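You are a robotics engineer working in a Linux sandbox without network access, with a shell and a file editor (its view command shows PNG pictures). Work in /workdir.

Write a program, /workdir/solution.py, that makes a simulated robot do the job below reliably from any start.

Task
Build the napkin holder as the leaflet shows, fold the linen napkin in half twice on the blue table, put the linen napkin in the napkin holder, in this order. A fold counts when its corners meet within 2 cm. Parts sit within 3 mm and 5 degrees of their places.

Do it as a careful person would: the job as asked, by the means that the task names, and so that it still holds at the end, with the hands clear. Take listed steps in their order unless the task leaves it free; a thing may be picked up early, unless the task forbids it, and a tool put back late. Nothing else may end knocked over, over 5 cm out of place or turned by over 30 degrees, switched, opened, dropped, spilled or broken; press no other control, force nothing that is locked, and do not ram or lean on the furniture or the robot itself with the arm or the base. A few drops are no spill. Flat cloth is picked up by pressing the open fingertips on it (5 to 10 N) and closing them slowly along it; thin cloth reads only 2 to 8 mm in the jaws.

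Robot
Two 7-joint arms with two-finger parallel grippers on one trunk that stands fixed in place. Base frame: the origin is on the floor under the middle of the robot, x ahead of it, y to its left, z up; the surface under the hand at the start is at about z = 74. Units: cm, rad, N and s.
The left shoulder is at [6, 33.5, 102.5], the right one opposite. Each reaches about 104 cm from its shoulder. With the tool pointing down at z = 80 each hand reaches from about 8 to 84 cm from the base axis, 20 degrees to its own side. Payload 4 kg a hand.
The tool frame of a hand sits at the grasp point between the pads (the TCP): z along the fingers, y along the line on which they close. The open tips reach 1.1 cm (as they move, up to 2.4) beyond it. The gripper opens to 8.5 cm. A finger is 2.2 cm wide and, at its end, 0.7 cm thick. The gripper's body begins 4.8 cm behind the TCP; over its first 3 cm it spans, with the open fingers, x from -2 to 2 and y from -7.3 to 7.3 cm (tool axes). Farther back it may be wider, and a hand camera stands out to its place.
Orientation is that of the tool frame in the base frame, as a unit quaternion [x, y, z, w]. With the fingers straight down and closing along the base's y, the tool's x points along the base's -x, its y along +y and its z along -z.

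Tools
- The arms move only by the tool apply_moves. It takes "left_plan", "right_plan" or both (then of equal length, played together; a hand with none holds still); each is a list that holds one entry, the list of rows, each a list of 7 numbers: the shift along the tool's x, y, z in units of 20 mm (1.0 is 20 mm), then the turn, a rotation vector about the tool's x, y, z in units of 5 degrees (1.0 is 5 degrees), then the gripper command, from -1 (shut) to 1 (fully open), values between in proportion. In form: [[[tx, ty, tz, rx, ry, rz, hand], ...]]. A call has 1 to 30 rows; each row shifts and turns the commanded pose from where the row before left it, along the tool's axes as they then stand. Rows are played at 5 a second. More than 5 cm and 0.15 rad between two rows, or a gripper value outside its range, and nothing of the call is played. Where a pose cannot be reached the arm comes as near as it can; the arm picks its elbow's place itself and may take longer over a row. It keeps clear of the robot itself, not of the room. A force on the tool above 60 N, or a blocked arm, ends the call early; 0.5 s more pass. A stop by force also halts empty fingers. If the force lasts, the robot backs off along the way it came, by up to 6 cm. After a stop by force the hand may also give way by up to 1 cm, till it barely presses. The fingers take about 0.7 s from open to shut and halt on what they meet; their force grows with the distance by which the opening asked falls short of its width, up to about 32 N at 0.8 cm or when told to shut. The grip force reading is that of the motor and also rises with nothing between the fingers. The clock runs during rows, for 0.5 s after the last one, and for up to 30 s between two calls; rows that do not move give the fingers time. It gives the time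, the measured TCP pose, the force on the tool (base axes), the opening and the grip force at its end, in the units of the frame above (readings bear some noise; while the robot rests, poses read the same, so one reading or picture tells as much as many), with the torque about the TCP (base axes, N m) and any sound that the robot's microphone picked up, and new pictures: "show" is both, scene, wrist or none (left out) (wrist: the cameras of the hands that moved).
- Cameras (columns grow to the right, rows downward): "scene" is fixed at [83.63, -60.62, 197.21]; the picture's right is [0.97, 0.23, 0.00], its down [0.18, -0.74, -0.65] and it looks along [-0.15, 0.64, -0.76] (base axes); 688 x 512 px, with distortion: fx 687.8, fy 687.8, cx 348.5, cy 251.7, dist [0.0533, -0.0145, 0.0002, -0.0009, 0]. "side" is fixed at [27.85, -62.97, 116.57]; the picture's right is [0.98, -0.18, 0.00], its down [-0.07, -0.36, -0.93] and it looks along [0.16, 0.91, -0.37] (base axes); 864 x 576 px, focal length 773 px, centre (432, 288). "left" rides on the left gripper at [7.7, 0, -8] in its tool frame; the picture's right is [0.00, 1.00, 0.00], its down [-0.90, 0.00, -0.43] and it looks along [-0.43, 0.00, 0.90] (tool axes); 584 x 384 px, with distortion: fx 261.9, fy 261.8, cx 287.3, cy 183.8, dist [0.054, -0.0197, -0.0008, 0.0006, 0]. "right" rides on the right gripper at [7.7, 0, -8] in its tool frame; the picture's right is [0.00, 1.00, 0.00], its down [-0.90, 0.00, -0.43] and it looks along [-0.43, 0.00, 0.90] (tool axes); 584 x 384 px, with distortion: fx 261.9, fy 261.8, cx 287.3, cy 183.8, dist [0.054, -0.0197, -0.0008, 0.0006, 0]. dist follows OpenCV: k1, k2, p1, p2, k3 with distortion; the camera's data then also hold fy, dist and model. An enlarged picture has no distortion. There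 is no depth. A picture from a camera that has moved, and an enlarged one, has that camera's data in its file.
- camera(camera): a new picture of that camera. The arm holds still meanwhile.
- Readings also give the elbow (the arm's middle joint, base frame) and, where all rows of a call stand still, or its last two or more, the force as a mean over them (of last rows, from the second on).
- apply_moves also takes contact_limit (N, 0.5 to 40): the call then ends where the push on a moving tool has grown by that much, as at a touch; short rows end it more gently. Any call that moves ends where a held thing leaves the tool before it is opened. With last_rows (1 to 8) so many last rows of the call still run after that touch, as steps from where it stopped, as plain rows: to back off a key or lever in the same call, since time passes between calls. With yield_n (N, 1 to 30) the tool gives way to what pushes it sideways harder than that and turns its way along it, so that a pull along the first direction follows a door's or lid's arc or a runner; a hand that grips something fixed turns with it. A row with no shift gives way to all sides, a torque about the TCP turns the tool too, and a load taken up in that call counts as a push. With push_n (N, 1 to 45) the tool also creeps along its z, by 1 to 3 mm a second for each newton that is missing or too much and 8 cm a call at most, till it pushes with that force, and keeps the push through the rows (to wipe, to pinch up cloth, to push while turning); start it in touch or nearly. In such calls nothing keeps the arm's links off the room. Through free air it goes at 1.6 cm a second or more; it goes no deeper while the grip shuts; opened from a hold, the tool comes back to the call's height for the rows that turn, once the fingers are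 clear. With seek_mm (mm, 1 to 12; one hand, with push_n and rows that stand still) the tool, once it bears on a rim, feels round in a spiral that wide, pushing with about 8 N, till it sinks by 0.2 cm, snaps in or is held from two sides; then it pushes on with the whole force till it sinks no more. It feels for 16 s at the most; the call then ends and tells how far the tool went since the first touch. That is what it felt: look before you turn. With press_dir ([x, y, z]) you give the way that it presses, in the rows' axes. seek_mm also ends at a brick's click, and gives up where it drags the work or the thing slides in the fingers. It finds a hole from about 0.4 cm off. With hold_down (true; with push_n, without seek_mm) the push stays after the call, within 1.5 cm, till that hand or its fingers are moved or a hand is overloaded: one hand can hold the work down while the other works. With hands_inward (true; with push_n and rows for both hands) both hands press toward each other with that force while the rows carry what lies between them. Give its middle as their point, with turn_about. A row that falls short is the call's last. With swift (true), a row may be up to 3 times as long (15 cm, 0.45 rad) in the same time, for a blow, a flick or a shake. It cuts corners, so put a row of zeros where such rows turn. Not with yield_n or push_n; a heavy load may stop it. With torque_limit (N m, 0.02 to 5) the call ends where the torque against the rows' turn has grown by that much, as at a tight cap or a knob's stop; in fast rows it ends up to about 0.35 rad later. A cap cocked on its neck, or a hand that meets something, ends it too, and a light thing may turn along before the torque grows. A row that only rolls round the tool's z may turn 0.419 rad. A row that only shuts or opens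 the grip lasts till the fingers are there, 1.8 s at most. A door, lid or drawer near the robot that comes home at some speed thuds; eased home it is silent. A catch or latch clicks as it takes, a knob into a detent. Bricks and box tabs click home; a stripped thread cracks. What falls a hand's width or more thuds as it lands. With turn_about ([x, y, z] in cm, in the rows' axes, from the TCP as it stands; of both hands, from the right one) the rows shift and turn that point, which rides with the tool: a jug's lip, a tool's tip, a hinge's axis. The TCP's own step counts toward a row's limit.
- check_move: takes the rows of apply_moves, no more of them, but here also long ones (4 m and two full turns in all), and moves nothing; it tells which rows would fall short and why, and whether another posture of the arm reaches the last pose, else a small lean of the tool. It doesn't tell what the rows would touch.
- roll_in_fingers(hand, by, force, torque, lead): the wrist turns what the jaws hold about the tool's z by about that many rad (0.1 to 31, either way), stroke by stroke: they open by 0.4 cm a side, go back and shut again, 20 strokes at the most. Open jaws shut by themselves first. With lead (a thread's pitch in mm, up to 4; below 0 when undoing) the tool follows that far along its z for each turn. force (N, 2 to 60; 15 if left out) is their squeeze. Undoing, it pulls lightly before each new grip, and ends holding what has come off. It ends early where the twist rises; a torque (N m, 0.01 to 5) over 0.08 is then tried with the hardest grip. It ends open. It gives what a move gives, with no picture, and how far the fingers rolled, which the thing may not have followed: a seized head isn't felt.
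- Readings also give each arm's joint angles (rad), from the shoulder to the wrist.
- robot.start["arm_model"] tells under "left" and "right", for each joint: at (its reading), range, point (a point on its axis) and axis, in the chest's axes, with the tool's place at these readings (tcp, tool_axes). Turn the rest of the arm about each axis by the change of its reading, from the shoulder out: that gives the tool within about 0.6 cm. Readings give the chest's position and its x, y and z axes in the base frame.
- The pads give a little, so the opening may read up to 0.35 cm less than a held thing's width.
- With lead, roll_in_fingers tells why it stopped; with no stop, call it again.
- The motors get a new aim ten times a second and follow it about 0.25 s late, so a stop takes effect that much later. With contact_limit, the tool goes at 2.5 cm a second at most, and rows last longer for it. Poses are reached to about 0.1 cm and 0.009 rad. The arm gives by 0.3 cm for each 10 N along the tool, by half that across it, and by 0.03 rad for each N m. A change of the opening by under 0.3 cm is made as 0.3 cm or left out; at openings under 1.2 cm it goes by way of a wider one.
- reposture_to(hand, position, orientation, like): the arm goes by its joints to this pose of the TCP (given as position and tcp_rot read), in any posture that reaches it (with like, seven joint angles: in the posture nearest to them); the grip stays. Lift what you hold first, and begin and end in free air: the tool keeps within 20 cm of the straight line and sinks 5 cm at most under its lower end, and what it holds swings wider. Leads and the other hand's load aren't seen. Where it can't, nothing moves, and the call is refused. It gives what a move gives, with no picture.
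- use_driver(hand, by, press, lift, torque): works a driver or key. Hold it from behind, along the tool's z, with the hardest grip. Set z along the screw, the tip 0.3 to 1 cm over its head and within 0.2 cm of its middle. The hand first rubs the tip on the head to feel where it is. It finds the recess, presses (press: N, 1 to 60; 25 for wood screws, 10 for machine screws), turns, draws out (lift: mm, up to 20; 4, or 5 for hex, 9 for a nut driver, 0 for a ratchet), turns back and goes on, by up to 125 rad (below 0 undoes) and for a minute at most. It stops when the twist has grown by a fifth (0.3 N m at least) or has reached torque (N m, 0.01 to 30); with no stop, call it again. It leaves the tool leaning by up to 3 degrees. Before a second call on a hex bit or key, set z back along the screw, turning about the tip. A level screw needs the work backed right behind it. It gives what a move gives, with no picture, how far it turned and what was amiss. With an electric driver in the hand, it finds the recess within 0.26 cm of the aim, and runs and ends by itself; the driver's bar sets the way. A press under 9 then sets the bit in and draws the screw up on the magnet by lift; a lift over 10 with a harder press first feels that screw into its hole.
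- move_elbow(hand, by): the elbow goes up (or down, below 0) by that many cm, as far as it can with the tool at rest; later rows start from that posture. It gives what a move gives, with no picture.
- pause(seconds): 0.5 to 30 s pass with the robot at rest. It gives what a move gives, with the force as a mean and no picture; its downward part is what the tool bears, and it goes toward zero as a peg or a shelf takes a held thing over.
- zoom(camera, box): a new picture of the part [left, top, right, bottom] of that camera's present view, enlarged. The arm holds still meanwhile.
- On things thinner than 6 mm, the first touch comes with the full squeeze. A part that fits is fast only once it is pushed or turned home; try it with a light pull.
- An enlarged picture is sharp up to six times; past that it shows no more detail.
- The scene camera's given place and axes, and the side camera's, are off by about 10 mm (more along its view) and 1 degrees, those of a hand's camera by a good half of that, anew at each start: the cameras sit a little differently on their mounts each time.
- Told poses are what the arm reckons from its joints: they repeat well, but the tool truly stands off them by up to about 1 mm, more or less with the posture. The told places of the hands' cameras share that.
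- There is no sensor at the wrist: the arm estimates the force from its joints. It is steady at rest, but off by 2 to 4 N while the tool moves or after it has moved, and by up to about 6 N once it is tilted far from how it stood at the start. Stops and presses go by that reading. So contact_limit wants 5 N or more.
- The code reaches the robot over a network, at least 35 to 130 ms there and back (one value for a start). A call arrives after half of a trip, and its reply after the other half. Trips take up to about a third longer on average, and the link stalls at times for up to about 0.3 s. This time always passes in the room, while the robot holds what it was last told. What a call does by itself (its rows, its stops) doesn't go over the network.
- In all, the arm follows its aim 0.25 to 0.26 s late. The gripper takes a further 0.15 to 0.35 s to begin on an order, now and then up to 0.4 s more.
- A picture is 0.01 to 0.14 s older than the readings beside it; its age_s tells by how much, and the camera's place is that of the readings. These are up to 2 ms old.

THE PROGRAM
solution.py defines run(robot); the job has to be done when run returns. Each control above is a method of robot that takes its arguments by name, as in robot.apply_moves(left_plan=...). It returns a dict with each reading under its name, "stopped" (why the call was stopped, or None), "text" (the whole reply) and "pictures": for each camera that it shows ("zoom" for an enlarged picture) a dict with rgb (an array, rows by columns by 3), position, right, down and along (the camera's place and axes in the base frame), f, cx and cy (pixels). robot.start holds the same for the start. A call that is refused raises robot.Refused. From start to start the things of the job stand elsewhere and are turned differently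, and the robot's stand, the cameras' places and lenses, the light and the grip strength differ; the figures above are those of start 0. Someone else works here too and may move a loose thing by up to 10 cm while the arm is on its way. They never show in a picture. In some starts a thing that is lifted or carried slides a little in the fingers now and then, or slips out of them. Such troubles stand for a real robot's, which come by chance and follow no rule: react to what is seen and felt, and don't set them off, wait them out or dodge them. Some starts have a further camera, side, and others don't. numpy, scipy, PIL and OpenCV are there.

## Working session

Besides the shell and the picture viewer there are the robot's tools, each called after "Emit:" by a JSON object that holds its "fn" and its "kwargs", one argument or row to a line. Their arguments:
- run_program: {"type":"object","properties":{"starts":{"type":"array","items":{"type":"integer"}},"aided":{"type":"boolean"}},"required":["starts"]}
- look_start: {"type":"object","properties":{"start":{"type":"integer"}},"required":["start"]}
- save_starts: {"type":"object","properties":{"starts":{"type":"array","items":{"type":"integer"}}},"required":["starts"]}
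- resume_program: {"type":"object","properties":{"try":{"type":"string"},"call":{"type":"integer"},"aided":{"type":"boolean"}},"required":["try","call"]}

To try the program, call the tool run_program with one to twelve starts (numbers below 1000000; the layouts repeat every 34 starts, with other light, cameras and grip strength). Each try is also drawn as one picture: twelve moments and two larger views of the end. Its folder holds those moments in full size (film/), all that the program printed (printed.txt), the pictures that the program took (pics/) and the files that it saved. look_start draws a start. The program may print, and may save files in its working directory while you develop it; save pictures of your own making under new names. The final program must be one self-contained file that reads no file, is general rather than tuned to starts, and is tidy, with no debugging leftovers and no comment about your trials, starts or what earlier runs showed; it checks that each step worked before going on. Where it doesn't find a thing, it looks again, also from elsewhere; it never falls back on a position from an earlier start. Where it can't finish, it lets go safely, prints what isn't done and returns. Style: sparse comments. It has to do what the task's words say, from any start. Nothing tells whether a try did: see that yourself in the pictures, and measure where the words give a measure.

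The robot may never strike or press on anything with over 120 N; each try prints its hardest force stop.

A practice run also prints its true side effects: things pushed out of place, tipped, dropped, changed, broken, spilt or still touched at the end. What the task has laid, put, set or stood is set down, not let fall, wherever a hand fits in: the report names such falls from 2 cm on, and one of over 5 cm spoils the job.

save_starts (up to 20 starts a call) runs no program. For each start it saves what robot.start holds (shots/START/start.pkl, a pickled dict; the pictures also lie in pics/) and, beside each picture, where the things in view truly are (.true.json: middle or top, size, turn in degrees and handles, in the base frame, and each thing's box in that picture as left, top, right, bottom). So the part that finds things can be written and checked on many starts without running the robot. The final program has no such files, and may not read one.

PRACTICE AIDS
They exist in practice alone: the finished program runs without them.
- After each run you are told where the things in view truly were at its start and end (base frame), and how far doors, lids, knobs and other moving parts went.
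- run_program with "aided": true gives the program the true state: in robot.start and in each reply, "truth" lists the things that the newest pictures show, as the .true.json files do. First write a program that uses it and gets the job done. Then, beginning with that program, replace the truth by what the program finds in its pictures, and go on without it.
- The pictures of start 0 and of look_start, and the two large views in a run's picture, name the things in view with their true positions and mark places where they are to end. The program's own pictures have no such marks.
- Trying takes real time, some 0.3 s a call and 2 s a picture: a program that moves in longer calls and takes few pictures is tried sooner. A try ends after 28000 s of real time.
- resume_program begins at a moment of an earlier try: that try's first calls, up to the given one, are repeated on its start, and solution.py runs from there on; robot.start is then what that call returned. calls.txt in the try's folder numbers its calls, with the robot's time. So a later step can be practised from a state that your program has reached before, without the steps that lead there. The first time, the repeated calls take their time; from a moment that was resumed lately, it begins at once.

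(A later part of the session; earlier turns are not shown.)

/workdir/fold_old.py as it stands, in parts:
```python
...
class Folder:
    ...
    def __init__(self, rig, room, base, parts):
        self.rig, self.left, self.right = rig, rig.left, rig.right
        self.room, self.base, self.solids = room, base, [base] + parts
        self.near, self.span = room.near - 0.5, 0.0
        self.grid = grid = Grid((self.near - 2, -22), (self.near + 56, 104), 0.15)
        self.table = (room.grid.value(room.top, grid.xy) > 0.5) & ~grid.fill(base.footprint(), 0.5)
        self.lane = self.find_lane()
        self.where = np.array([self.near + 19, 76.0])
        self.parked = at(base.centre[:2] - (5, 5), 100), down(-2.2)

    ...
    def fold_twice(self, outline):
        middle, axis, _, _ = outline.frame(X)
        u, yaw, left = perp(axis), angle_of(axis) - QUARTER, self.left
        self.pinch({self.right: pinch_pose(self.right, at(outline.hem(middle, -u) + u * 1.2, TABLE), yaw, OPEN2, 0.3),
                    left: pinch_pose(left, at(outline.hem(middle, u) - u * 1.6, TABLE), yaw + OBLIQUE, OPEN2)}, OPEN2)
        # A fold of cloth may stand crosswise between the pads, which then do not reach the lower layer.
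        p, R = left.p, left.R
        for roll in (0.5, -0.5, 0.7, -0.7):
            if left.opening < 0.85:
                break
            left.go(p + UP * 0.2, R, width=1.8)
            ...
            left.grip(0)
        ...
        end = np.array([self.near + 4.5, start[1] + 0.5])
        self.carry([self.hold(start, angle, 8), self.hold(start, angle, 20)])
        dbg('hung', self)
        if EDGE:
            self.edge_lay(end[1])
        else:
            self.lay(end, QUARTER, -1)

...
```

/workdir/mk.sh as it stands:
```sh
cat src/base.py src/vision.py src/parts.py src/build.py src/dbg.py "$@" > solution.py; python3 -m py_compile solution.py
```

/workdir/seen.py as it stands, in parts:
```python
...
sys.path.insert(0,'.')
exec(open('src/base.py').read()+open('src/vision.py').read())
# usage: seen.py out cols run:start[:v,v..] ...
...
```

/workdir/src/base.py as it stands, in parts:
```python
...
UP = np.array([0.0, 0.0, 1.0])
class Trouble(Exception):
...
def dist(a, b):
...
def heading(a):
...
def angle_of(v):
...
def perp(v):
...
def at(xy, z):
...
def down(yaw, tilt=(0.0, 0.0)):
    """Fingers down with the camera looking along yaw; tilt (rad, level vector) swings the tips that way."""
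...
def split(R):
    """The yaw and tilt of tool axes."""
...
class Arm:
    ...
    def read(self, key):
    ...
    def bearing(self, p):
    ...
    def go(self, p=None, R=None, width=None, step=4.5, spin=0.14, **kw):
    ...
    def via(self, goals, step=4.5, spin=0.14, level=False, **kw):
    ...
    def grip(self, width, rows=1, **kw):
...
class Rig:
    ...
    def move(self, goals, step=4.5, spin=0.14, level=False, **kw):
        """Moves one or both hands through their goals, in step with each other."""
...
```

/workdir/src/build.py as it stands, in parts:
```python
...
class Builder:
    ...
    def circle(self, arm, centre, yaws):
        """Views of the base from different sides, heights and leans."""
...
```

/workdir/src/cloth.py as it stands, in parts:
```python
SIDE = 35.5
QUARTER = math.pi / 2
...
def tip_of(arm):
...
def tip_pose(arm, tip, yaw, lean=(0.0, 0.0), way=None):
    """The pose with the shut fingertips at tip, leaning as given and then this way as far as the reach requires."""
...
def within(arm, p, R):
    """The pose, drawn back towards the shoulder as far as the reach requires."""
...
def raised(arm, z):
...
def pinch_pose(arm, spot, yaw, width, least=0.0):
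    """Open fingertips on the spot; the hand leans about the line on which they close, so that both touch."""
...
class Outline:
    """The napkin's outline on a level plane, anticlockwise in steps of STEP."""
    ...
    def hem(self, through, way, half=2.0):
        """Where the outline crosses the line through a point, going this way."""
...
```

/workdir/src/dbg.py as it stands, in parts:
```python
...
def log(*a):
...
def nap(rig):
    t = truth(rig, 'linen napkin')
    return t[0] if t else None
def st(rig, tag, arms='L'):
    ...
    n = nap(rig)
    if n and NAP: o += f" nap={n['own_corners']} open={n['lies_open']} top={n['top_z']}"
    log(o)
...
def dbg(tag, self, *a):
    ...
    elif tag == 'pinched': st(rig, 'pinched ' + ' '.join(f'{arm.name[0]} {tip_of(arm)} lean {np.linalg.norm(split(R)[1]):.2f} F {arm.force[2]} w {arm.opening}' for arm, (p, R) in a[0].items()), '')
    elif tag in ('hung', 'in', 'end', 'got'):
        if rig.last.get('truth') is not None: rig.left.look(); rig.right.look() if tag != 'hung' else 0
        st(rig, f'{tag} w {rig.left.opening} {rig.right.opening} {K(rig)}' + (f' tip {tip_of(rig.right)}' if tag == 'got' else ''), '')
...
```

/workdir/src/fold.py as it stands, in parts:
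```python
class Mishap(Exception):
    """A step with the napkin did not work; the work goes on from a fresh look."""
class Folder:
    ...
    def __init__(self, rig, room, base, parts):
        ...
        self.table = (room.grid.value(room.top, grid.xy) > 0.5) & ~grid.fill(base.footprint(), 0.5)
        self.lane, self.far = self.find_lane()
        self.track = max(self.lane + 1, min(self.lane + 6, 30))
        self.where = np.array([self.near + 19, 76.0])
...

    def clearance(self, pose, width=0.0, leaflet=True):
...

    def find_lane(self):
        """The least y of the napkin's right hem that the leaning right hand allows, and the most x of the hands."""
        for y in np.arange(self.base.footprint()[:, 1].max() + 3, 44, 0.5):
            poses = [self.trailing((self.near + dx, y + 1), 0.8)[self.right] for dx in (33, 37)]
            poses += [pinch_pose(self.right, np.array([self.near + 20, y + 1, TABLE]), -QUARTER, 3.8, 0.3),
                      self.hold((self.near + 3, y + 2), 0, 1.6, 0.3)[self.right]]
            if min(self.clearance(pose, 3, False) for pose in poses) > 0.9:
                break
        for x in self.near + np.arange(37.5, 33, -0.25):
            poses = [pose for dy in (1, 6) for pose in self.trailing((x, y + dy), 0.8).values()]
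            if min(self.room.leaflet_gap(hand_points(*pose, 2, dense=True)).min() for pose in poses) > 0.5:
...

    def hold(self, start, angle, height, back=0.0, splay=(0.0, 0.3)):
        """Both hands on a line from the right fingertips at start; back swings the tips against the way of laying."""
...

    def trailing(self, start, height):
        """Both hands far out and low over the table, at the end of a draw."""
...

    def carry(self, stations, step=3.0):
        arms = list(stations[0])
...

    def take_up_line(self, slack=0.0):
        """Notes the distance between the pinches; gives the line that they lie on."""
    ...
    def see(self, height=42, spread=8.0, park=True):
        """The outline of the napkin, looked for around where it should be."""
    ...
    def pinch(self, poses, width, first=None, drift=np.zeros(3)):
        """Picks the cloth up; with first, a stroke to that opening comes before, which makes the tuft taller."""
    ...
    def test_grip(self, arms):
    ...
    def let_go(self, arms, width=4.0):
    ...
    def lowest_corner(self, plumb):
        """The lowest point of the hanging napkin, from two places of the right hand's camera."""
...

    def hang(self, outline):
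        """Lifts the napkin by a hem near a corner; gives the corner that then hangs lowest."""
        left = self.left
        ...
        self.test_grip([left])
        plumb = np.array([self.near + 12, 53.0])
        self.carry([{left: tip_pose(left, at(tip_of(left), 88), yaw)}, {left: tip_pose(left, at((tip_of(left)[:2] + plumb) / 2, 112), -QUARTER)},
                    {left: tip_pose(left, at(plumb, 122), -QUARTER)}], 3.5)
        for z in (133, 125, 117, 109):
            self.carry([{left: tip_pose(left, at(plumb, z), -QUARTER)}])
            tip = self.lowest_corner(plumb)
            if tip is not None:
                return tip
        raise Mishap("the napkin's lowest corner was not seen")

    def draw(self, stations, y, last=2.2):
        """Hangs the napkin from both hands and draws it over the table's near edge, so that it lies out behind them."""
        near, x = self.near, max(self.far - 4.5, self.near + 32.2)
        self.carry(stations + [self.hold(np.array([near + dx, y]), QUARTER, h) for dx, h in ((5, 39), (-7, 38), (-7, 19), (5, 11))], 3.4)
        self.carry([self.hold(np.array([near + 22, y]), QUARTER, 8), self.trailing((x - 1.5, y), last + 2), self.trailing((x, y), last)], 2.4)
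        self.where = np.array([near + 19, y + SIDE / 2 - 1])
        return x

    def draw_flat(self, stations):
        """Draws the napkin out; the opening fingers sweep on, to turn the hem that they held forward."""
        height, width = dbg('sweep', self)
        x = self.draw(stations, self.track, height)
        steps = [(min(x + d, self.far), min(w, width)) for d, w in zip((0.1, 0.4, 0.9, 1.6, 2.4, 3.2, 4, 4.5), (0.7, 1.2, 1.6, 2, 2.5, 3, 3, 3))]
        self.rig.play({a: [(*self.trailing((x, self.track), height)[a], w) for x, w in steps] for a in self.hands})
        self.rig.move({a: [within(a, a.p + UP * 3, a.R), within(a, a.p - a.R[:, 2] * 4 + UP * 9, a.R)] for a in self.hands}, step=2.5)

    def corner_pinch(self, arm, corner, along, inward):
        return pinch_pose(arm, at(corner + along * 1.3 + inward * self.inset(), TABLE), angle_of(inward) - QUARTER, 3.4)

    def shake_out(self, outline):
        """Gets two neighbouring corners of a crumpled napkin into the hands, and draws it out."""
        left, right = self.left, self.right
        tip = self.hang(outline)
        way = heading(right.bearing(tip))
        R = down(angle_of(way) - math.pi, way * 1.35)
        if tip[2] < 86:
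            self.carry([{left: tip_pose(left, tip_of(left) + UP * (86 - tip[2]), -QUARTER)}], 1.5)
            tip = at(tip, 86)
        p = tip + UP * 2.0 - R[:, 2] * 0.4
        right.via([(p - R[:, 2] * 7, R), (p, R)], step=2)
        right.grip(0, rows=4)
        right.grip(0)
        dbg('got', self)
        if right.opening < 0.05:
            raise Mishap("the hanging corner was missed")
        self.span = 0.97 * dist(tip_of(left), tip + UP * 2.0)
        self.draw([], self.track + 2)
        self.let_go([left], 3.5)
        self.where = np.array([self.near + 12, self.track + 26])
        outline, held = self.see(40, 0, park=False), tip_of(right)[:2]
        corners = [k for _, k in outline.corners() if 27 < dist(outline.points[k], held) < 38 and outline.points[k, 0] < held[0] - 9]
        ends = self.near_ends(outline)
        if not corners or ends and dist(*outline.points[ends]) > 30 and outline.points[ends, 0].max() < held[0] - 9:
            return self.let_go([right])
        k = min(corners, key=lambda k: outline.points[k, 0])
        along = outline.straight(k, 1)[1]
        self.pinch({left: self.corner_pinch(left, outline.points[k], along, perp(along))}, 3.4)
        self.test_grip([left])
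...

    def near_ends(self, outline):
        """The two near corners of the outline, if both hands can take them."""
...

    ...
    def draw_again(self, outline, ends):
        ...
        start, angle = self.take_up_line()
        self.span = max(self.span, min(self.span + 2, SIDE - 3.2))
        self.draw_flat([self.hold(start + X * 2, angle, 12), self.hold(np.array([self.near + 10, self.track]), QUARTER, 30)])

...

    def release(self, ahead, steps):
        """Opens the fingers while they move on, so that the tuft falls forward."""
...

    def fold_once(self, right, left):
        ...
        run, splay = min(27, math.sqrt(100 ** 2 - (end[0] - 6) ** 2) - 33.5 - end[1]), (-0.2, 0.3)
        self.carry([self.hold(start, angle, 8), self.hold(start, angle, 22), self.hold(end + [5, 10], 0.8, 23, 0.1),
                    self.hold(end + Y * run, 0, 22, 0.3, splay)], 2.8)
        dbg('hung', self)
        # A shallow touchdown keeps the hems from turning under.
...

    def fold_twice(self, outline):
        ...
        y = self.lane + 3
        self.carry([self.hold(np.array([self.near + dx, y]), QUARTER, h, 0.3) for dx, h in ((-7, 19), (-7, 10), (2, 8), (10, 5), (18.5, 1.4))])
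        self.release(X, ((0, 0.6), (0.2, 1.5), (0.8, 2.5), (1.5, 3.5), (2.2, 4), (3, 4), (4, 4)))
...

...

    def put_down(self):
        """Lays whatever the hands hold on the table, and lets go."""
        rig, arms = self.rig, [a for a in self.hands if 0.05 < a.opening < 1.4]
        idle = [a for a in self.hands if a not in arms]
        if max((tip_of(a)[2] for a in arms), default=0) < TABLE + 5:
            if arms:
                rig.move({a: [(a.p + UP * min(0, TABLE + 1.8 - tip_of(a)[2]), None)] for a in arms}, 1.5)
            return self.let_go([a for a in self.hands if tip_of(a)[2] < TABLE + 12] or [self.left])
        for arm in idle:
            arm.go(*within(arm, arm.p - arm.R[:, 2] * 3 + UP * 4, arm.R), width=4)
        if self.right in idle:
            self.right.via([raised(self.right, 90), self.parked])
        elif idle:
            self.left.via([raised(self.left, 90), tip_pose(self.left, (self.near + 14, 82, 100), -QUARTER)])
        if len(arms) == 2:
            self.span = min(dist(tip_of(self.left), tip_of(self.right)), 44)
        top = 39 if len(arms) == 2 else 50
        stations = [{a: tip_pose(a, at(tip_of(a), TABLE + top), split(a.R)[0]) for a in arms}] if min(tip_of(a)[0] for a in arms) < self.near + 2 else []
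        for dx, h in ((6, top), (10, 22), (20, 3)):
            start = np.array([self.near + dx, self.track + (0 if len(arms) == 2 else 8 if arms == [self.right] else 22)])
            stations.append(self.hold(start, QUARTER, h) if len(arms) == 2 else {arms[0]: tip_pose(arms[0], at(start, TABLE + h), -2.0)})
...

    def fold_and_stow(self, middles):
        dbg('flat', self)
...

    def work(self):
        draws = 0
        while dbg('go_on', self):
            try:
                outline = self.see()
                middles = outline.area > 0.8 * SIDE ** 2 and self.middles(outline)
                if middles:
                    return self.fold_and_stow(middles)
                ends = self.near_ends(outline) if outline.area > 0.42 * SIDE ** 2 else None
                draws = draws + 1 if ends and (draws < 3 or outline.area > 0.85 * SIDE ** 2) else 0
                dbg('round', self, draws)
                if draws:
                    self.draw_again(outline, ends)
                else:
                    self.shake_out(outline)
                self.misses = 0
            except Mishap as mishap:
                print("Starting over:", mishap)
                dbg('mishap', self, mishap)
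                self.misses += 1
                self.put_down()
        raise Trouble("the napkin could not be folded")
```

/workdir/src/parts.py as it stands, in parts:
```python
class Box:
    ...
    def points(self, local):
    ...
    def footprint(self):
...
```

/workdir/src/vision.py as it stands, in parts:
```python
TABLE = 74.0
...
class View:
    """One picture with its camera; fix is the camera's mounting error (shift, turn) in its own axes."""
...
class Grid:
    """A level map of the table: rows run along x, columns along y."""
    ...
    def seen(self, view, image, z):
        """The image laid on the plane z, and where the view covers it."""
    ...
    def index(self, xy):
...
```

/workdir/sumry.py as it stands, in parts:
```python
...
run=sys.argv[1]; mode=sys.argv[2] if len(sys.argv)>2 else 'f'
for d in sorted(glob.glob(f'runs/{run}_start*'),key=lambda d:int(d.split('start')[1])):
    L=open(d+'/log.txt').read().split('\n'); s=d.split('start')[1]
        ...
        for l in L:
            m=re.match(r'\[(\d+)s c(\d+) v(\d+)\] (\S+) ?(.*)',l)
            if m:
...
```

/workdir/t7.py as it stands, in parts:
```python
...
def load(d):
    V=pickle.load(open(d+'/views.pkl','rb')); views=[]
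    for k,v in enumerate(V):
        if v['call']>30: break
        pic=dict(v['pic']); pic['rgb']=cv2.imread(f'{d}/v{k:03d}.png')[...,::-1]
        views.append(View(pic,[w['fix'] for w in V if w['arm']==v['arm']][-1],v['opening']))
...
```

```bash
cd /workdir; python3 seen.py v/a.jpg 7 045:20:38,40,42,44,46,48,50 045:28:37,39,41,43,45,47,49 045:3:38,40,42,44,46,48,50 045:0:35,37,44,46,53,55,61; grep -E "seen|pinched" runs/045_start28/log.txt | sed -n 4,12p | cut -c1-260
```

```text
[315s c192 v37] seen area 0.648 M [59.8  43.16] a -0.05 size 26.69 35.17 hidden 0 K [[45.9,26.2,74.1],[63.4,27.0,74.1],[59.3,50.4,74.1],[49.0,61.3,74.1]] pairs 15.0 17.5 max 37.2 top 76.9
[330s c196 v37] pinched r [48.61 29.34 74.31] lean 0.18 F 8.2 w 0.21 l [51.22 59.57 74.08] lean 0.00 F 7.3 w 0.21
[351s c205 v39] seen area 0.988 M [53.85 44.09] a -0.03 size 36.04 35.85 hidden 0 K [[70.4,26.2,75.2],[36.1,27.1,74.1],[36.5,62.4,74.1],[71.4,60.6,75.5]] pairs 34.3 34.4 max 49.6 top 75.5
[362s c209 v39] pinched r [38.65 28.8  74.13] lean 0.02 F 8.3 w 0.21 l [38.93 60.78 74.1 ] lean 0.00 F 7.7 w 0.17
[385s c218 v41] seen area 0.904 M [53.91 40.88] a 0.05 size 33.27 36.43 hidden 0 K [[39.0,22.5,74.1],[67.8,25.9,75.0],[69.4,60.2,75.4],[36.5,57.5,74.1]] pairs 29.0 33.0 max 48.4 top 76.1
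[396s c222 v41] pinched r [41.51 24.12 74.1 ] lean 0.00 F 8.7 w 0.21 l [39.08 56.4  74.13] lean 0.00 F 7.7 w 0.63
[419s c231 v43] seen area 0.901 M [54.46 42.19] a 0.09 size 32.62 36.22 hidden 0 K [[69.4,25.7,74.3],[39.6,23.8,74.1],[37.3,59.1,74.1],[66.5,60.3,74.2]] pairs 29.2 29.9 max 46.3 top 75.7
[430s c235 v43] pinched r [42.27 25.55 74.13] lean 0.00 F 8.0 w 0.21 l [39.69 57.54 74.1 ] lean 0.00 F 9.3 w 0.21
[453s c244 v45] seen area 0.904 M [53.9  42.77] a 0.03 size 32.95 35.83 hidden 0 K [[38.1,24.5,74.1],[68.3,26.6,75.5],[68.3,60.9,75.5],[37.7,60.0,74.1]] pairs 30.3 30.6 max 47.3 top 75.6
```

View /workdir/v/a.jpg

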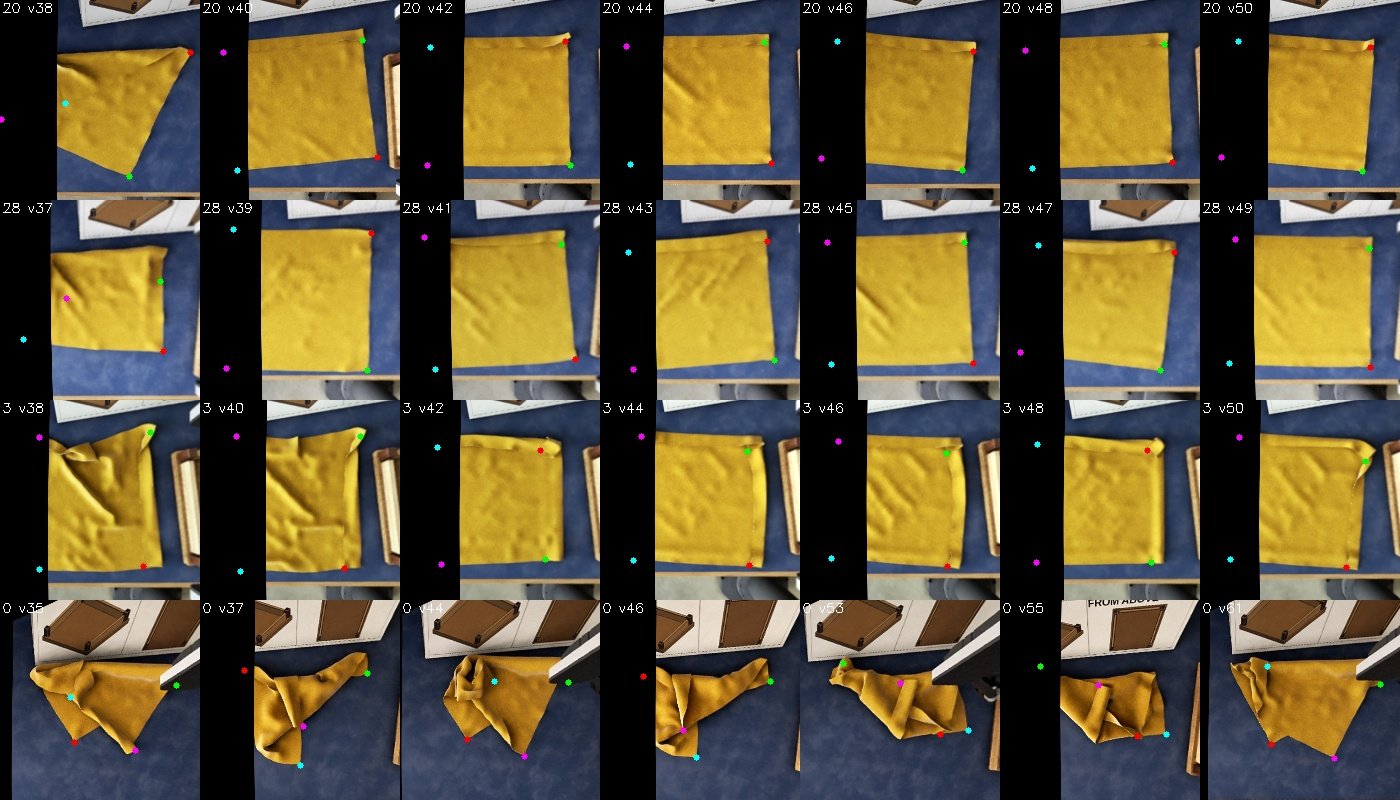

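```bash
cd /workdir; cat > spairs.py <<'E'
import sys,re,glob,pickle,cv2,numpy as np
exec(open('src/base.py').read()+open('src/vision.py').read())
tiles=[]
for run in sys.argv[1:]:
  for d in sorted(glob.glob(f'runs/{run}_start*')):
    L=open(d+'/log.txt').read().split('\n'); V=None
    for i,l in enumerate(L):
        if re.search(r'\] got ',l):
            nxt=[m for m in L[i+1:] if re.search(r'\] (seen|mishap|pinched|round) ',m)][:4]
            if not nxt or ' seen ' not in nxt[0]: continue
            k=int(re.search(r' v(\d+)\]',nxt[0])[1]); V=V or pickle.load(open(d+'/views.pkl','rb')); v=V[k]
            pic=dict(v['pic']); pic['rgb']=cv2.imread(f'{d}/v{k:03d}.png')[...,::-1]
            view=View(pic,v['fix'],v['opening']); c=v['outline'].mean(0); g=Grid(c-(22,27),c+(22,27),0.3); im=g.seen(view,np.ascontiguousarray(view.rgb[...,::-1]),74.2)[0].copy()
            for t in v['truth'] or []:
                if t['name']=='linen napkin' and 'own_corners' in t:
                    for n,q in enumerate(t['own_corners']):
                        a,b=g.index(q); cv2.circle(im,(int(b),int(a)),2,[(0,0,255),(0,255,0),(255,0,255),(255,255,0)][n],-1)
            res=''
            for m in nxt[1:]:
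                if ' pinched ' in m and not res:
                    q=np.array(re.search(r'l \[(.*?)\]',m)[1].split(),float); a,b=g.index(q); cv2.drawMarker(im,(int(b),int(a)),(255,255,255),cv2.MARKER_CROSS,9,1)
                if ' seen ' in m and not res: res=m.split()[5][:4]
                if ' mishap ' in m and not res: res='!'
            im=np.ascontiguousarray(im[::-1,::-1][:146,:180]); cv2.putText(im,f'{d[6:8]}:{d.split("start")[1]} v{k} {res}',(2,142),0,0.42,(255,255,255),1); tiles.append(im)
n=8; tiles+=[np.zeros_like(tiles[0])]*(-len(tiles)%n)
cv2.imwrite('v/a.jpg',np.vstack([np.hstack(tiles[i:i+n]) for i in range(0,len(tiles),n)]))
E
python3 spairs.py 040 045; grep -A12 "got " runs/045_start61/log.txt | cut -c1-330 | head -8
```

```text
[353s c202 v40] got w 0.21 0.23 K [[35.0,54.4,105.4],[43.3,54.2,89.4],[34.3,55.5,94.3],[35.0,46.8,120.2]] pairs 10.3 11.2 max 32.7 top 126.9 tip [40.22 48.87 96.57]
   TEXT right hand out of reach, approached as far as the arm can: row 18 (row 18: the arm would meet the other arm; short by 3.0 cm and 0.017 rad) [-0.76  0.15  0.54  1.92 -0.08  1.09 -0.25] [ 1.4   0.74  0.04  0.92 -0.1   1.14  0.23] [17.4  65.02 98.71] [ 17.54  36.24 101.36] ['shake_out:1255', 'draw:1222', 'carry:1085', 'move
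[358s c203 v40] mishap the napkin was not carried as planned w 0.21 0.23
   TEXT right hand out of reach, approached as far as the arm can: row 6 (row 6: the arm would meet the other arm; short by 1.6 cm and 0.017 rad) [-0.73  0.05  0.55  1.46 -0.03  1.63 -0.3 ] [ 1.42  0.65  0.06  0.73 -0.05  1.31  0.19] [ 17.43  65.03 115.47] [ 17.4   36.   113.63] ['run:1451', 'work:1436', 'put_down:1398', 'move:1
   TEXT right hand out of reach, approached as far as the arm can: row 1 (row 1: the arm would meet the other arm; short by 1.7 cm and 0.0 rad) [-1.46  0.07 -0.24  1.37  0.02  1.7  -0.36] [ 1.42  0.65  0.06  0.73 -0.05  1.31  0.19] [ 17.35  64.99 117.51] [ 17.37  35.91 113.84] ['work:1436', 'put_down:1399', 'let_go:1161', 'move:
[371s c210 v42] seen area 0.053 M [33.62 -1.23] a -0.44 size 20.61 5.00 hidden 180 K [[4.5,77.7,0.5],[24.9,59.5,0.3],[-0.9,47.4,0.1],[0.5,78.9,0.3]] pairs 4.2 27.3 max 31.5 top 3.8
[371s c210 v42] round 0
Traceback (most recent call last):
```

View /workdir/v/a.jpg

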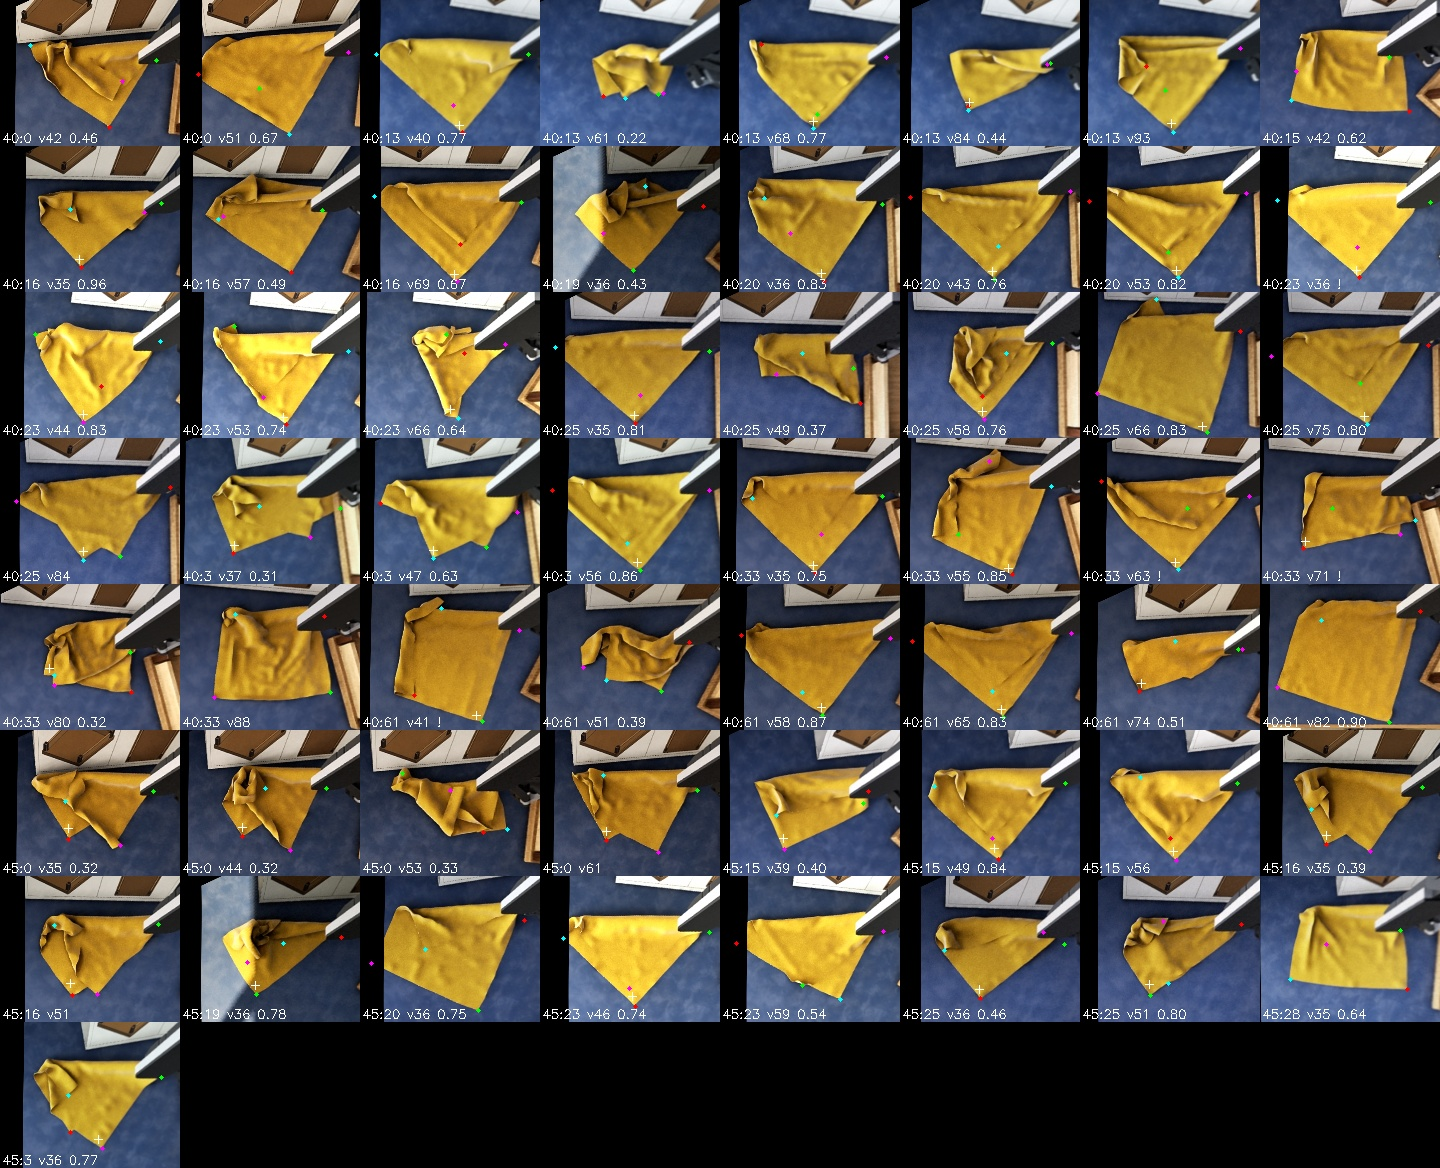

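```bash
cd /workdir; sed -n 5,40p runs/045_start13/log.txt | grep -v TEXT | cut -c1-210 | head -32; echo; grep -B3 -A3 -m1 "left the tool" runs/045_start33/log.txt | cut -c1-200; grep -c "left the tool" runs/045_start*/log.txt | tr '\n' ' '; grep -B2 -A2 failed runs/045_start{23,61}/log.txt | cut -c18-200
```

```text
[37s c28 v13] cal 0.93 [-0.55 -0.66 -1.21  0.34 -0.41 -1.02] err [-0.08  0.01  0.  ] -0 tilt 0/0.0
[37s c28 v13] parts 21.2[51.56 45.48 75.8 ] 21.2[60.6  45.51 75.8 ] 21.2[66.33 60.57 75.8 ] 2.0[44.82 37.13 76.4 ]
[45s c30 v14] part 0.94 err [0.01 0.11 0.  ] 0 tilt 0/0.0
[50s c34 v14] lifted L p=[66.46 62.71 85.9 ] F=[-1.5  2.9 -0.6] w=1.22 gf=34.6
[53s c36 v15] base 0.87 err [ 0.05 -0.09  0.  ] -0 tilt 0/0.0
[57s c40 v15] hover [-0.08  0.04  3.3 ] lean 0.01 L p=[65.96 21.16 82.7 ] F=[-0.6  2.3 -0.1] w=1.22 gf=35.1
[59s c41 v15] seek [ 0.05 -0.03  0.82] L p=[66.08 21.1  80.21] F=[-2.1  3.2 -0.5] w=1.22 gf=35.1
   STOP stopped in row 4 (left hand): it sank and bears again, or is held from two sides; the commanded pose is now the measured one
   SEEK t: 64.8 left_position: [66.0, 20.97, 79.73] left_tcp_rot: [0.681, 0.732, -0.006, 0.005] left_ft_force: [-2.9, 2.6, 1.2] left_mean force: [-3.45, 3.5, 8.37] left_wrist_torque: [-0.21, -0.24, 0.04] left_g
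[65s c42 v15] seek [-0.04 -0.19  0.36] L p=[66.   20.97 79.73] F=[-2.9  2.6  1.2] w=1.22 gf=34.2
[72s c47 v15] press 0.41 L p=[66.3  18.81 81.36] F=[-5.7  6.  20. ] w=0.0 gf=27.6
[73s c48 v15] failed 
[90s c58 v20] parts 21.2[60.54 45.55 75.8 ] 21.2[51.54 45.56 75.8 ] 2.0[48.56 65.5  76.4 ] 2.0[45.23 54.61 76.4 ] 2.0[41.56 49.24 76.4 ] 2.0[44.77 37.2  76.4 ]
[101s c61 v21] part 0.85 err [-0.06 -0.01  0.  ] -0 tilt 0/0.0
[106s c65 v21] lifted L p=[51.81 43.52 86.14] F=[-1.6  2.7 -1.2] w=1.22 gf=34.8
[109s c67 v22] base 0.72 err [-0.01 -0.05  0.  ] -0 tilt 0/0.0
[113s c71 v22] hover [ 0.19 -0.05  3.76] lean 0.00 L p=[66.44 17.11 83.14] F=[-5.5  6.2 32.4] w=1.22 gf=34.3
[114s c72 v22] seek [ 0.3  -0.12  2.95] L p=[66.54 17.05 82.34] F=[0.2 1.7 1.6] w=1.22 gf=34.9
   SEEK t: 131.4 left_position: [66.69, 17.12, 82.09] left_tcp_rot: [0.74, -0.672, 0.006, -0.004] left_ft_force: [-2.3, 4.1, 8.8] left_mean force: [-1.57, 3.04, 8.4] left_wrist_torque: [-0.07, -0.11, -0.15] lef
[131s c73 v22] seek [ 0.42 -0.07  2.69] L p=[66.69 17.12 82.09] F=[-2.3  4.1  8.8] w=1.22 gf=35.0
[133s c74 v22] failed 
[147s c81 v23] part 0.85 err [-0.02  0.11  0.  ] -0 tilt 0/0.0
[153s c85 v23] lifted L p=[51.53 47.6  86.04] F=[-0.8  1.3  0.3] w=1.22 gf=35.1
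[155s c87 v24] base 0.68 err [ 0.03 -0.07  0.  ] 0 tilt 0/0.0
[158s c90 v24] hover [-0.01 -0.03  3.16] lean 0.00 L p=[41.63 19.5  82.55] F=[-1.4  2.3  0.8] w=1.22 gf=34.9
[160s c91 v24] seek [0.02 0.06 0.04] L p=[41.64 19.58 79.44] F=[-4.9  5.5  2.1] w=1.22 gf=34.8
[167s c96 v24] press -0.06 L p=[41.86 17.47 80.88] F=[-6.4  3.3 21.6] w=0.0 gf=25.1
[171s c99 v25] part 0.83 err [0.04 0.07 0.  ] -0 tilt 0/0.0
[176s c103 v25] lifted L p=[61.33 47.48 86.14] F=[ 0.7  2.4 -0.7] w=1.22 gf=34.8
[178s c105 v26] base 0.83 err [-0.02 -0.05  0.  ] -0 tilt 0/0.0
[182s c109 v26] hover [ 0.25 -0.01  3.88] lean 0.01 L p=[66.19 21.12 83.3 ] F=[-3.3  2.  27.6] w=1.22 gf=34.8
[184s c110 v26] seek [0.48 0.07 1.88] L p=[66.41 21.18 81.31] F=[-2.5  3.4  3.8] w=1.22 gf=35.5

[180s c118 v23] press 0.04 L p=[68.46 -5.32 82.04] F=[-5.2  3.3 18.7] w=0.0 gf=15.3
[186s c121 v24] part 0.84 err [-0.12  0.01  0.  ] 0 tilt 0/0.0
[192s c125 v24] lifted L p=[39.83 31.85 87.22] F=[ 0.2  1.1 -0.4] w=2.0 gf=25.0
   STOP stopped in row 7 (left hand): the held thing left the tool; the commanded pose is now the measured one
[194s c126 v24] failed 
[211s c136 v29] parts 2.0[51.04 28.19 76.4 ]
[218s c138 v30] part 0.76 err [ 0.05 -0.02  0.  ] -1 tilt 0/0.0
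runs/045_start0/log.txt:0 runs/045_start13/log.txt:0 runs/045_start15/log.txt:0 runs/045_start16/log.txt:0 runs/045_start19/log.txt:1 runs/045_start20/log.txt:0 runs/045_start23/log.txt:2 runs/045_start25/log.txt:0 runs/045_start28/log.txt:0 runs/045_start3/log.txt:0 runs/045_start33/log.txt:1 runs/045_start61/log.txt:1 log.txt-   STOP stopped in row 3 (left hand): the held thing left the tool; the commanded pose is now the measured one
log.txt-[55s c35 v14] lifted L p=[65.45 51.03 86.1 ] F=[-0.4  0.9 -1.7] w=0.0 gf=30.4
log.txt:[55s c35 v14] failed 
log.txt-[75s c46 v19] parts 21.2[54.85 46.36 75.8 ] 21.2[65.59 52.23 75.8 ] 21.2[41.6  47.05 75.8 ] 2.0[61.26 34.93 76.4 ] 2.0[49.43 40.52 76.4 ] 2.0[38.05 36.08 76.4 ] 2.0[51.26 60.6
log.txt-[81s c48 v20] part 0.97 err [-0.02 -0.02  0.  ] -0 tilt 0/0.0

log.txt-[160s c106 v26] lifted L p=[49.38 40.42 87.24] F=[-0.5  1.2 -1.9] w=1.99 gf=37.2
log.txt-   STOP stopped in row 5 (left hand): the held thing left the tool; the commanded pose is now the measured one
log.txt:[161s c107 v26] failed 
log.txt-[175s c117 v31] parts 2.0[61.26 34.94 76.4 ] 2.0[38.07 36.08 76.4 ] 2.0[51.26 60.59 76.4 ] 2.0[50.63 32.82 76.4 ]
log.txt-[185s c120 v32] part 0.97 err [-0.05  0.08  0.  ] 1 tilt 0/0.0

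log.txt-   STOP stopped in row 3 (left hand): the held thing left the tool; the commanded pose is now the measured one
log.txt-[129s c73 v18] lifted L p=[43.53 51.56 86.01] F=[1.6 0.9 0. ] w=0.0 gf=27.9
log.txt:[129s c73 v18] failed 
log.txt-[148s c84 v23] parts 21.2[43.32 53.24 75.8 ] 2.0[30.93 56.56 76.4 ] 2.0[33.56 64.07 76.4 ] 2.0[30.63 36.43 76.4 ] 2.0[39.27 60.02 76.4 ]
log.txt-[153s c86 v24] part 1.00 err [ 0.09 -0.1   0.  ] 0 tilt 0/0.0
```

```bash
cd /workdir; python3 - <<'E'
s=open('src/fold.py').read()
def cut(a,b,new):
    global s
    i=s.index(a); j=s.index(b,i) if b else len(s)
    s=s[:i]+new+s[j:]
s=s.replace("        self.lane, self.far = self.find_lane()\n","        self.lane = self.find_lane()\n        self.outside = max(self.near - 7, 21)\n")
cut("    def find_lane","    def hold",'''    def find_lane(self):
        """The least y of the napkin's right hem that the leaning right hand allows."""
        for y in np.arange(self.base.footprint()[:, 1].max() + 3, 44, 0.5):
            poses = [self.drawn(y + 1)[self.right], self.hold((self.near + 3, y + 2), 0, 1.6, 0.3)[self.right],
                     pinch_pose(self.right, np.array([self.near + 20, y + 1, TABLE]), -QUARTER, 3.8, 0.3)]
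            if min(self.clearance(pose, 3.8, False) for pose in poses) > 0.9:
                break
        return float(y)

''')
cut("    def trailing","    def carry",'''    def drawn(self, y):
        """Both hands far out and low over the table, at the end of a draw."""
        start = np.array([self.near + 33.3, y])
        return {**self.hold(start, QUARTER, 2.2, -0.2), self.right: tip_pose(self.right, at(start, TABLE + 2.2), self.right.bearing(start) - math.pi + 0.15)}

    def across(self, y, path, back=0.0):
        """Stations for both hands, side by side, from pairs of the distance from the near edge and the height."""
        return [self.hold(np.array([max(self.near + d, self.outside), y]), QUARTER, height, back) for d, height in path]

''')
cut("        plumb = np.array([self.near + 12, 53.0])","    def corner_pinch",'''        self.carry([{left: tip_pose(left, at(tip_of(left), 88), yaw)}, {left: tip_pose(left, at((tip_of(left)[:2] + plumb) / 2, 112), -QUARTER)},
                    {left: tip_pose(left, at(plumb, 122), -QUARTER)}], 3.5)

    def catch_corner(self, plumb):
        """Takes the lowest corner of the hanging napkin with the right hand."""
        left, right = self.left, self.right
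        for z in (133, 125, 117, 130, 121, 109):
            self.carry([{left: tip_pose(left, at(plumb, z), -QUARTER)}])
            tip = self.lowest_corner(plumb)
            if tip is None:
                continue
            if tip[2] < 86:
                self.carry([{left: tip_pose(left, tip_of(left) + UP * (86 - tip[2]), -QUARTER)}], 1.5)
                tip = at(tip, 86)
            way = heading(right.bearing(tip))
            R = down(angle_of(way) - math.pi, way * 1.35)
            p = tip + UP * 2.0 - R[:, 2] * 0.4
            right.via([(p - R[:, 2] * 7, R), (p, R)], step=2)
            right.grip(0, rows=4)
            right.grip(0)
            dbg('got', self)
            if right.opening > 0.05:
                self.span = 0.97 * dist(tip_of(left), tip + UP * 2.0)
                return
            right.go(p - R[:, 2] * 8, width=8.5)
        raise Mishap("the napkin's lowest corner was not caught")

    def tauten(self, reach=SIDE - 2.5):
        """Moves the left hand outward until the hem between the hands pulls."""
        if self.span < reach - 1.5:
            pulled = self.left.go(self.left.p + at(Y, 0) * (reach - self.span), step=0.4, contact_limit=7)
            self.take_up_line(1.2 if pulled else 0)
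            dbg('taut', self, bool(pulled), round(self.span, 1), self.left.force)

    def draw(self, y):
        """Draws the hanging napkin over the table's near edge, so that it lies out behind the hands."""
        self.carry(self.across(y, ((5, 39), (-7, 38), (-7, 19), (5, 11))), 3.4)
        self.carry(self.across(y, ((23, 9),)) + [self.drawn(y)], 2.4)
        self.where = np.array([self.near + 19, y + SIDE / 2 - 1])

''')
s=s.replace('''    def hang(self, outline):
        """Lifts the napkin by a hem near a corner; gives the corner that then hangs lowest."""''','''    def hang(self, outline, plumb):
        """Lifts the napkin by a hem near a corner."""''')
cut("        left, right = self.left, self.right\n        tip = self.hang","    def near_ends",'''        left, right = self.left, self.right
        plumb = np.array([self.near + 12, 53.0])
        self.hang(outline, plumb)
        self.catch_corner(plumb)
        self.draw(self.track + 2)
        self.let_go([left], 3.5)
        self.where = np.array([self.near + 12, self.track + 24])
        outline, held = self.see(40, 0, park=False), tip_of(right)[:2]
        corners = [k for _, k in outline.corners() if 17 < dist(outline.points[k], held) < 38 and outline.points[k, 0] < held[0] - 9]
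        ends = self.near_ends(outline)
        if not corners or ends and dist(*outline.points[ends]) > 30 and outline.points[ends, 0].max() < held[0] - 9:
            return self.let_go([right])
        # The first corner along the outline has no cloth lying on its hem.
        first = np.argmin(np.linalg.norm(outline.points - held, axis=1))
        k = min(corners, key=lambda k: (first - k) % len(outline.points))
        along = outline.straight(k, 1)[1]
        self.pinch({left: self.corner_pinch(left, outline.points[k], along, perp(along))}, 3.4)
        self.test_grip([left])
        start, angle = self.take_up_line()
        self.carry([{arm: within(arm, at(arm.p, 88), arm.R) for arm in self.hands},
                    self.hold(np.array([self.near + 19, self.track]), (angle + QUARTER) / 2, 26)] + self.across(self.track, ((10, 36),)))
        self.tauten()
        self.draw(self.track)
        self.let_go(self.hands)

''')
cut("        self.span = max(self.span, min","    def release",'''        self.carry([self.hold(start + X * 2, angle, 12)] + self.across(self.track, ((10, 34),)))
        self.tauten()
        self.draw(self.track)
        self.let_go(self.hands)

    def middles(self, outline, ends):
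        """The middles of the side hems, if all lies flat but for the far hem, which a draw leaves turned over."""
        hems = [outline.along(k, sense * np.arange(0, 22, Outline.STEP)) for k, sense in zip(ends, (1, -1))]
        right, left = [hem[np.argmin(np.abs(np.linalg.norm(hem - hem[0], axis=1) - SIDE / 2 + 0.1))] for hem in hems]
        straight = min(outline.straight(k, sense, 0.7)[0] for k, sense in zip(ends, (1, -1)))
        skew = dist(hems[0][0], left) - dist(hems[1][0], right)
        widths = np.array([dist(right, left), dist(*outline.points[ends])])
        dbg('middles', self, round(straight, 1), round(skew, 2), widths, round(outline.area / SIDE ** 2, 3), right, left)
        if straight > 25 and abs(skew) < 1.6 and np.abs(widths - SIDE + 0.2).max() < 0.8 and abs(angle_of(left - right) - QUARTER) < 0.25:
            return right, left
        return None

''')
s=s.replace('''        self.carry([self.hold(start, angle, 8), self.hold(start, angle, 22), self.hold(end + [5, 10], 0.8, 23, 0.1),
                    self.hold(end + Y * run, 0, 22, 0.3, splay)], 2.8)
''','''        self.carry([self.hold(start, angle, 8), self.hold(start, angle, 20)])
        # The table's edge combs the far hem open.
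        self.carry(self.across(self.track, ((-7, 20), (-7, 10), (2, 8), (18, 8)), 0.3))
        dbg('combed', self)
        self.carry(self.across(self.track, ((19, 22),)) + [self.hold(end + [5, 10], 0.8, 23, 0.1), self.hold(end + Y * run, 0, 22, 0.3, splay)], 2.8)
''')
s=s.replace("self.carry([self.hold(np.array([self.near + dx, y]), QUARTER, h, 0.3) for dx, h in ((-7, 19), (-7, 10), (2, 8), (10, 5), (18.5, 1.4))])","self.carry(self.across(y, ((-7, 19), (-7, 10), (2, 8), (10, 5), (18.5, 1.4)), 0.3))")
cut("    def put_down","    def fold_and_stow",'''    def put_down(self):
        """Lays whatever the hands hold on the table, and lets go."""
        rig, arms = self.rig, [a for a in self.hands if 0.05 < a.opening < 1.4]
        if any(tip_of(a)[2] > TABLE + 5 or tip_of(a)[0] < self.near for a in arms):
            if len(arms) == 1:
                idle = self.right if arms == [self.left] else self.left
                idle.go(*within(idle, idle.p - idle.R[:, 2] * 3 + UP * 4, idle.R), width=4)
                idle.via([raised(idle, 90), self.parked if idle is self.right else tip_pose(idle, (self.near + 14, 82, 100), -QUARTER)])
            self.span = min(dist(tip_of(self.left), tip_of(self.right)), 44)
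            rig.move({a: [within(a, a.p + at(X, 1) * max(self.near + 8 - a.p[0], 0), a.R)] for a in arms}, 3)
            for d, height in ((12, 48 if len(arms) == 1 else 38), (15, 22), (22, 3)):
                start = at((self.near + d, self.track + (8 if arms == [self.right] else 22)), TABLE + height)
                poses = self.across(self.track, ((d, height),))[0] if len(arms) == 2 else {arms[0]: tip_pose(arms[0], start, -2.0)}
                rig.move({a: [poses[a]] for a in arms}, 3)
            self.where = np.array([self.near + 16, self.track + 16])
        elif arms:
            rig.move({a: [(a.p + UP * min(0, TABLE + 1.8 - tip_of(a)[2]), None)] for a in arms}, 1.5)
        self.let_go([a for a in self.hands if a in arms or tip_of(a)[2] < TABLE + 12] or [self.left])

''')
cut("    def work(self)",None,'''    def work(self):
        areas = []
        while dbg('go_on', self):
            try:
                outline = self.see()
                area = outline.area / SIDE ** 2
                ends = self.near_ends(outline) if area > 0.42 else None
                middles = ends and area > 0.87 and self.middles(outline, ends)
                if middles:
                    areas = []
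                    return self.fold_and_stow(middles)
                stuck = areas and area < areas[-1] + 0.03 and (area < 0.87 or len(areas) > 3)
                dbg('round', self, int(bool(ends and not stuck)))
                if ends and not stuck:
                    self.draw_again(outline, ends)
                    areas.append(area)
                else:
                    self.shake_out(outline)
                    areas = []
                self.misses = 0
            except Mishap as mishap:
                print("Starting over:", mishap)
                dbg('mishap', self, mishap)
                self.misses += 1
                self.put_down()
        raise Trouble("the napkin could not be folded")
''')
open('src/fold.py','w').write(s)
d=open('src/dbg.py').read()
d=d.replace("('hung', 'in', 'end', 'got')","('hung', 'in', 'end', 'got', 'combed')").replace("if tag != 'hung' else 0","if tag not in ('hung', 'combed') else 0")
open('src/dbg.py','w').write(d)
E
grep -n "def hang" -A24 src/fold.py | tail -12
```

```text
172-        if not options:
173-            raise Trouble("the napkin lies out of reach")
174-        _, yaw, pose = sorted(options, key=lambda o: -o[0])[2 * self.misses % len(options)]
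175-        self.pinch({left: pose}, 3.4)
176-        self.test_grip([left])
177-        self.carry([{left: tip_pose(left, at(tip_of(left), 88), yaw)}, {left: tip_pose(left, at((tip_of(left)[:2] + plumb) / 2, 112), -QUARTER)},
178-                    {left: tip_pose(left, at(plumb, 122), -QUARTER)}], 3.5)
179-
180-    def catch_corner(self, plumb):
181-        """Takes the lowest corner of the hanging napkin with the right hand."""
182-        left, right = self.left, self.right
183-        for z in (133, 125, 117, 130, 121, 109):
```

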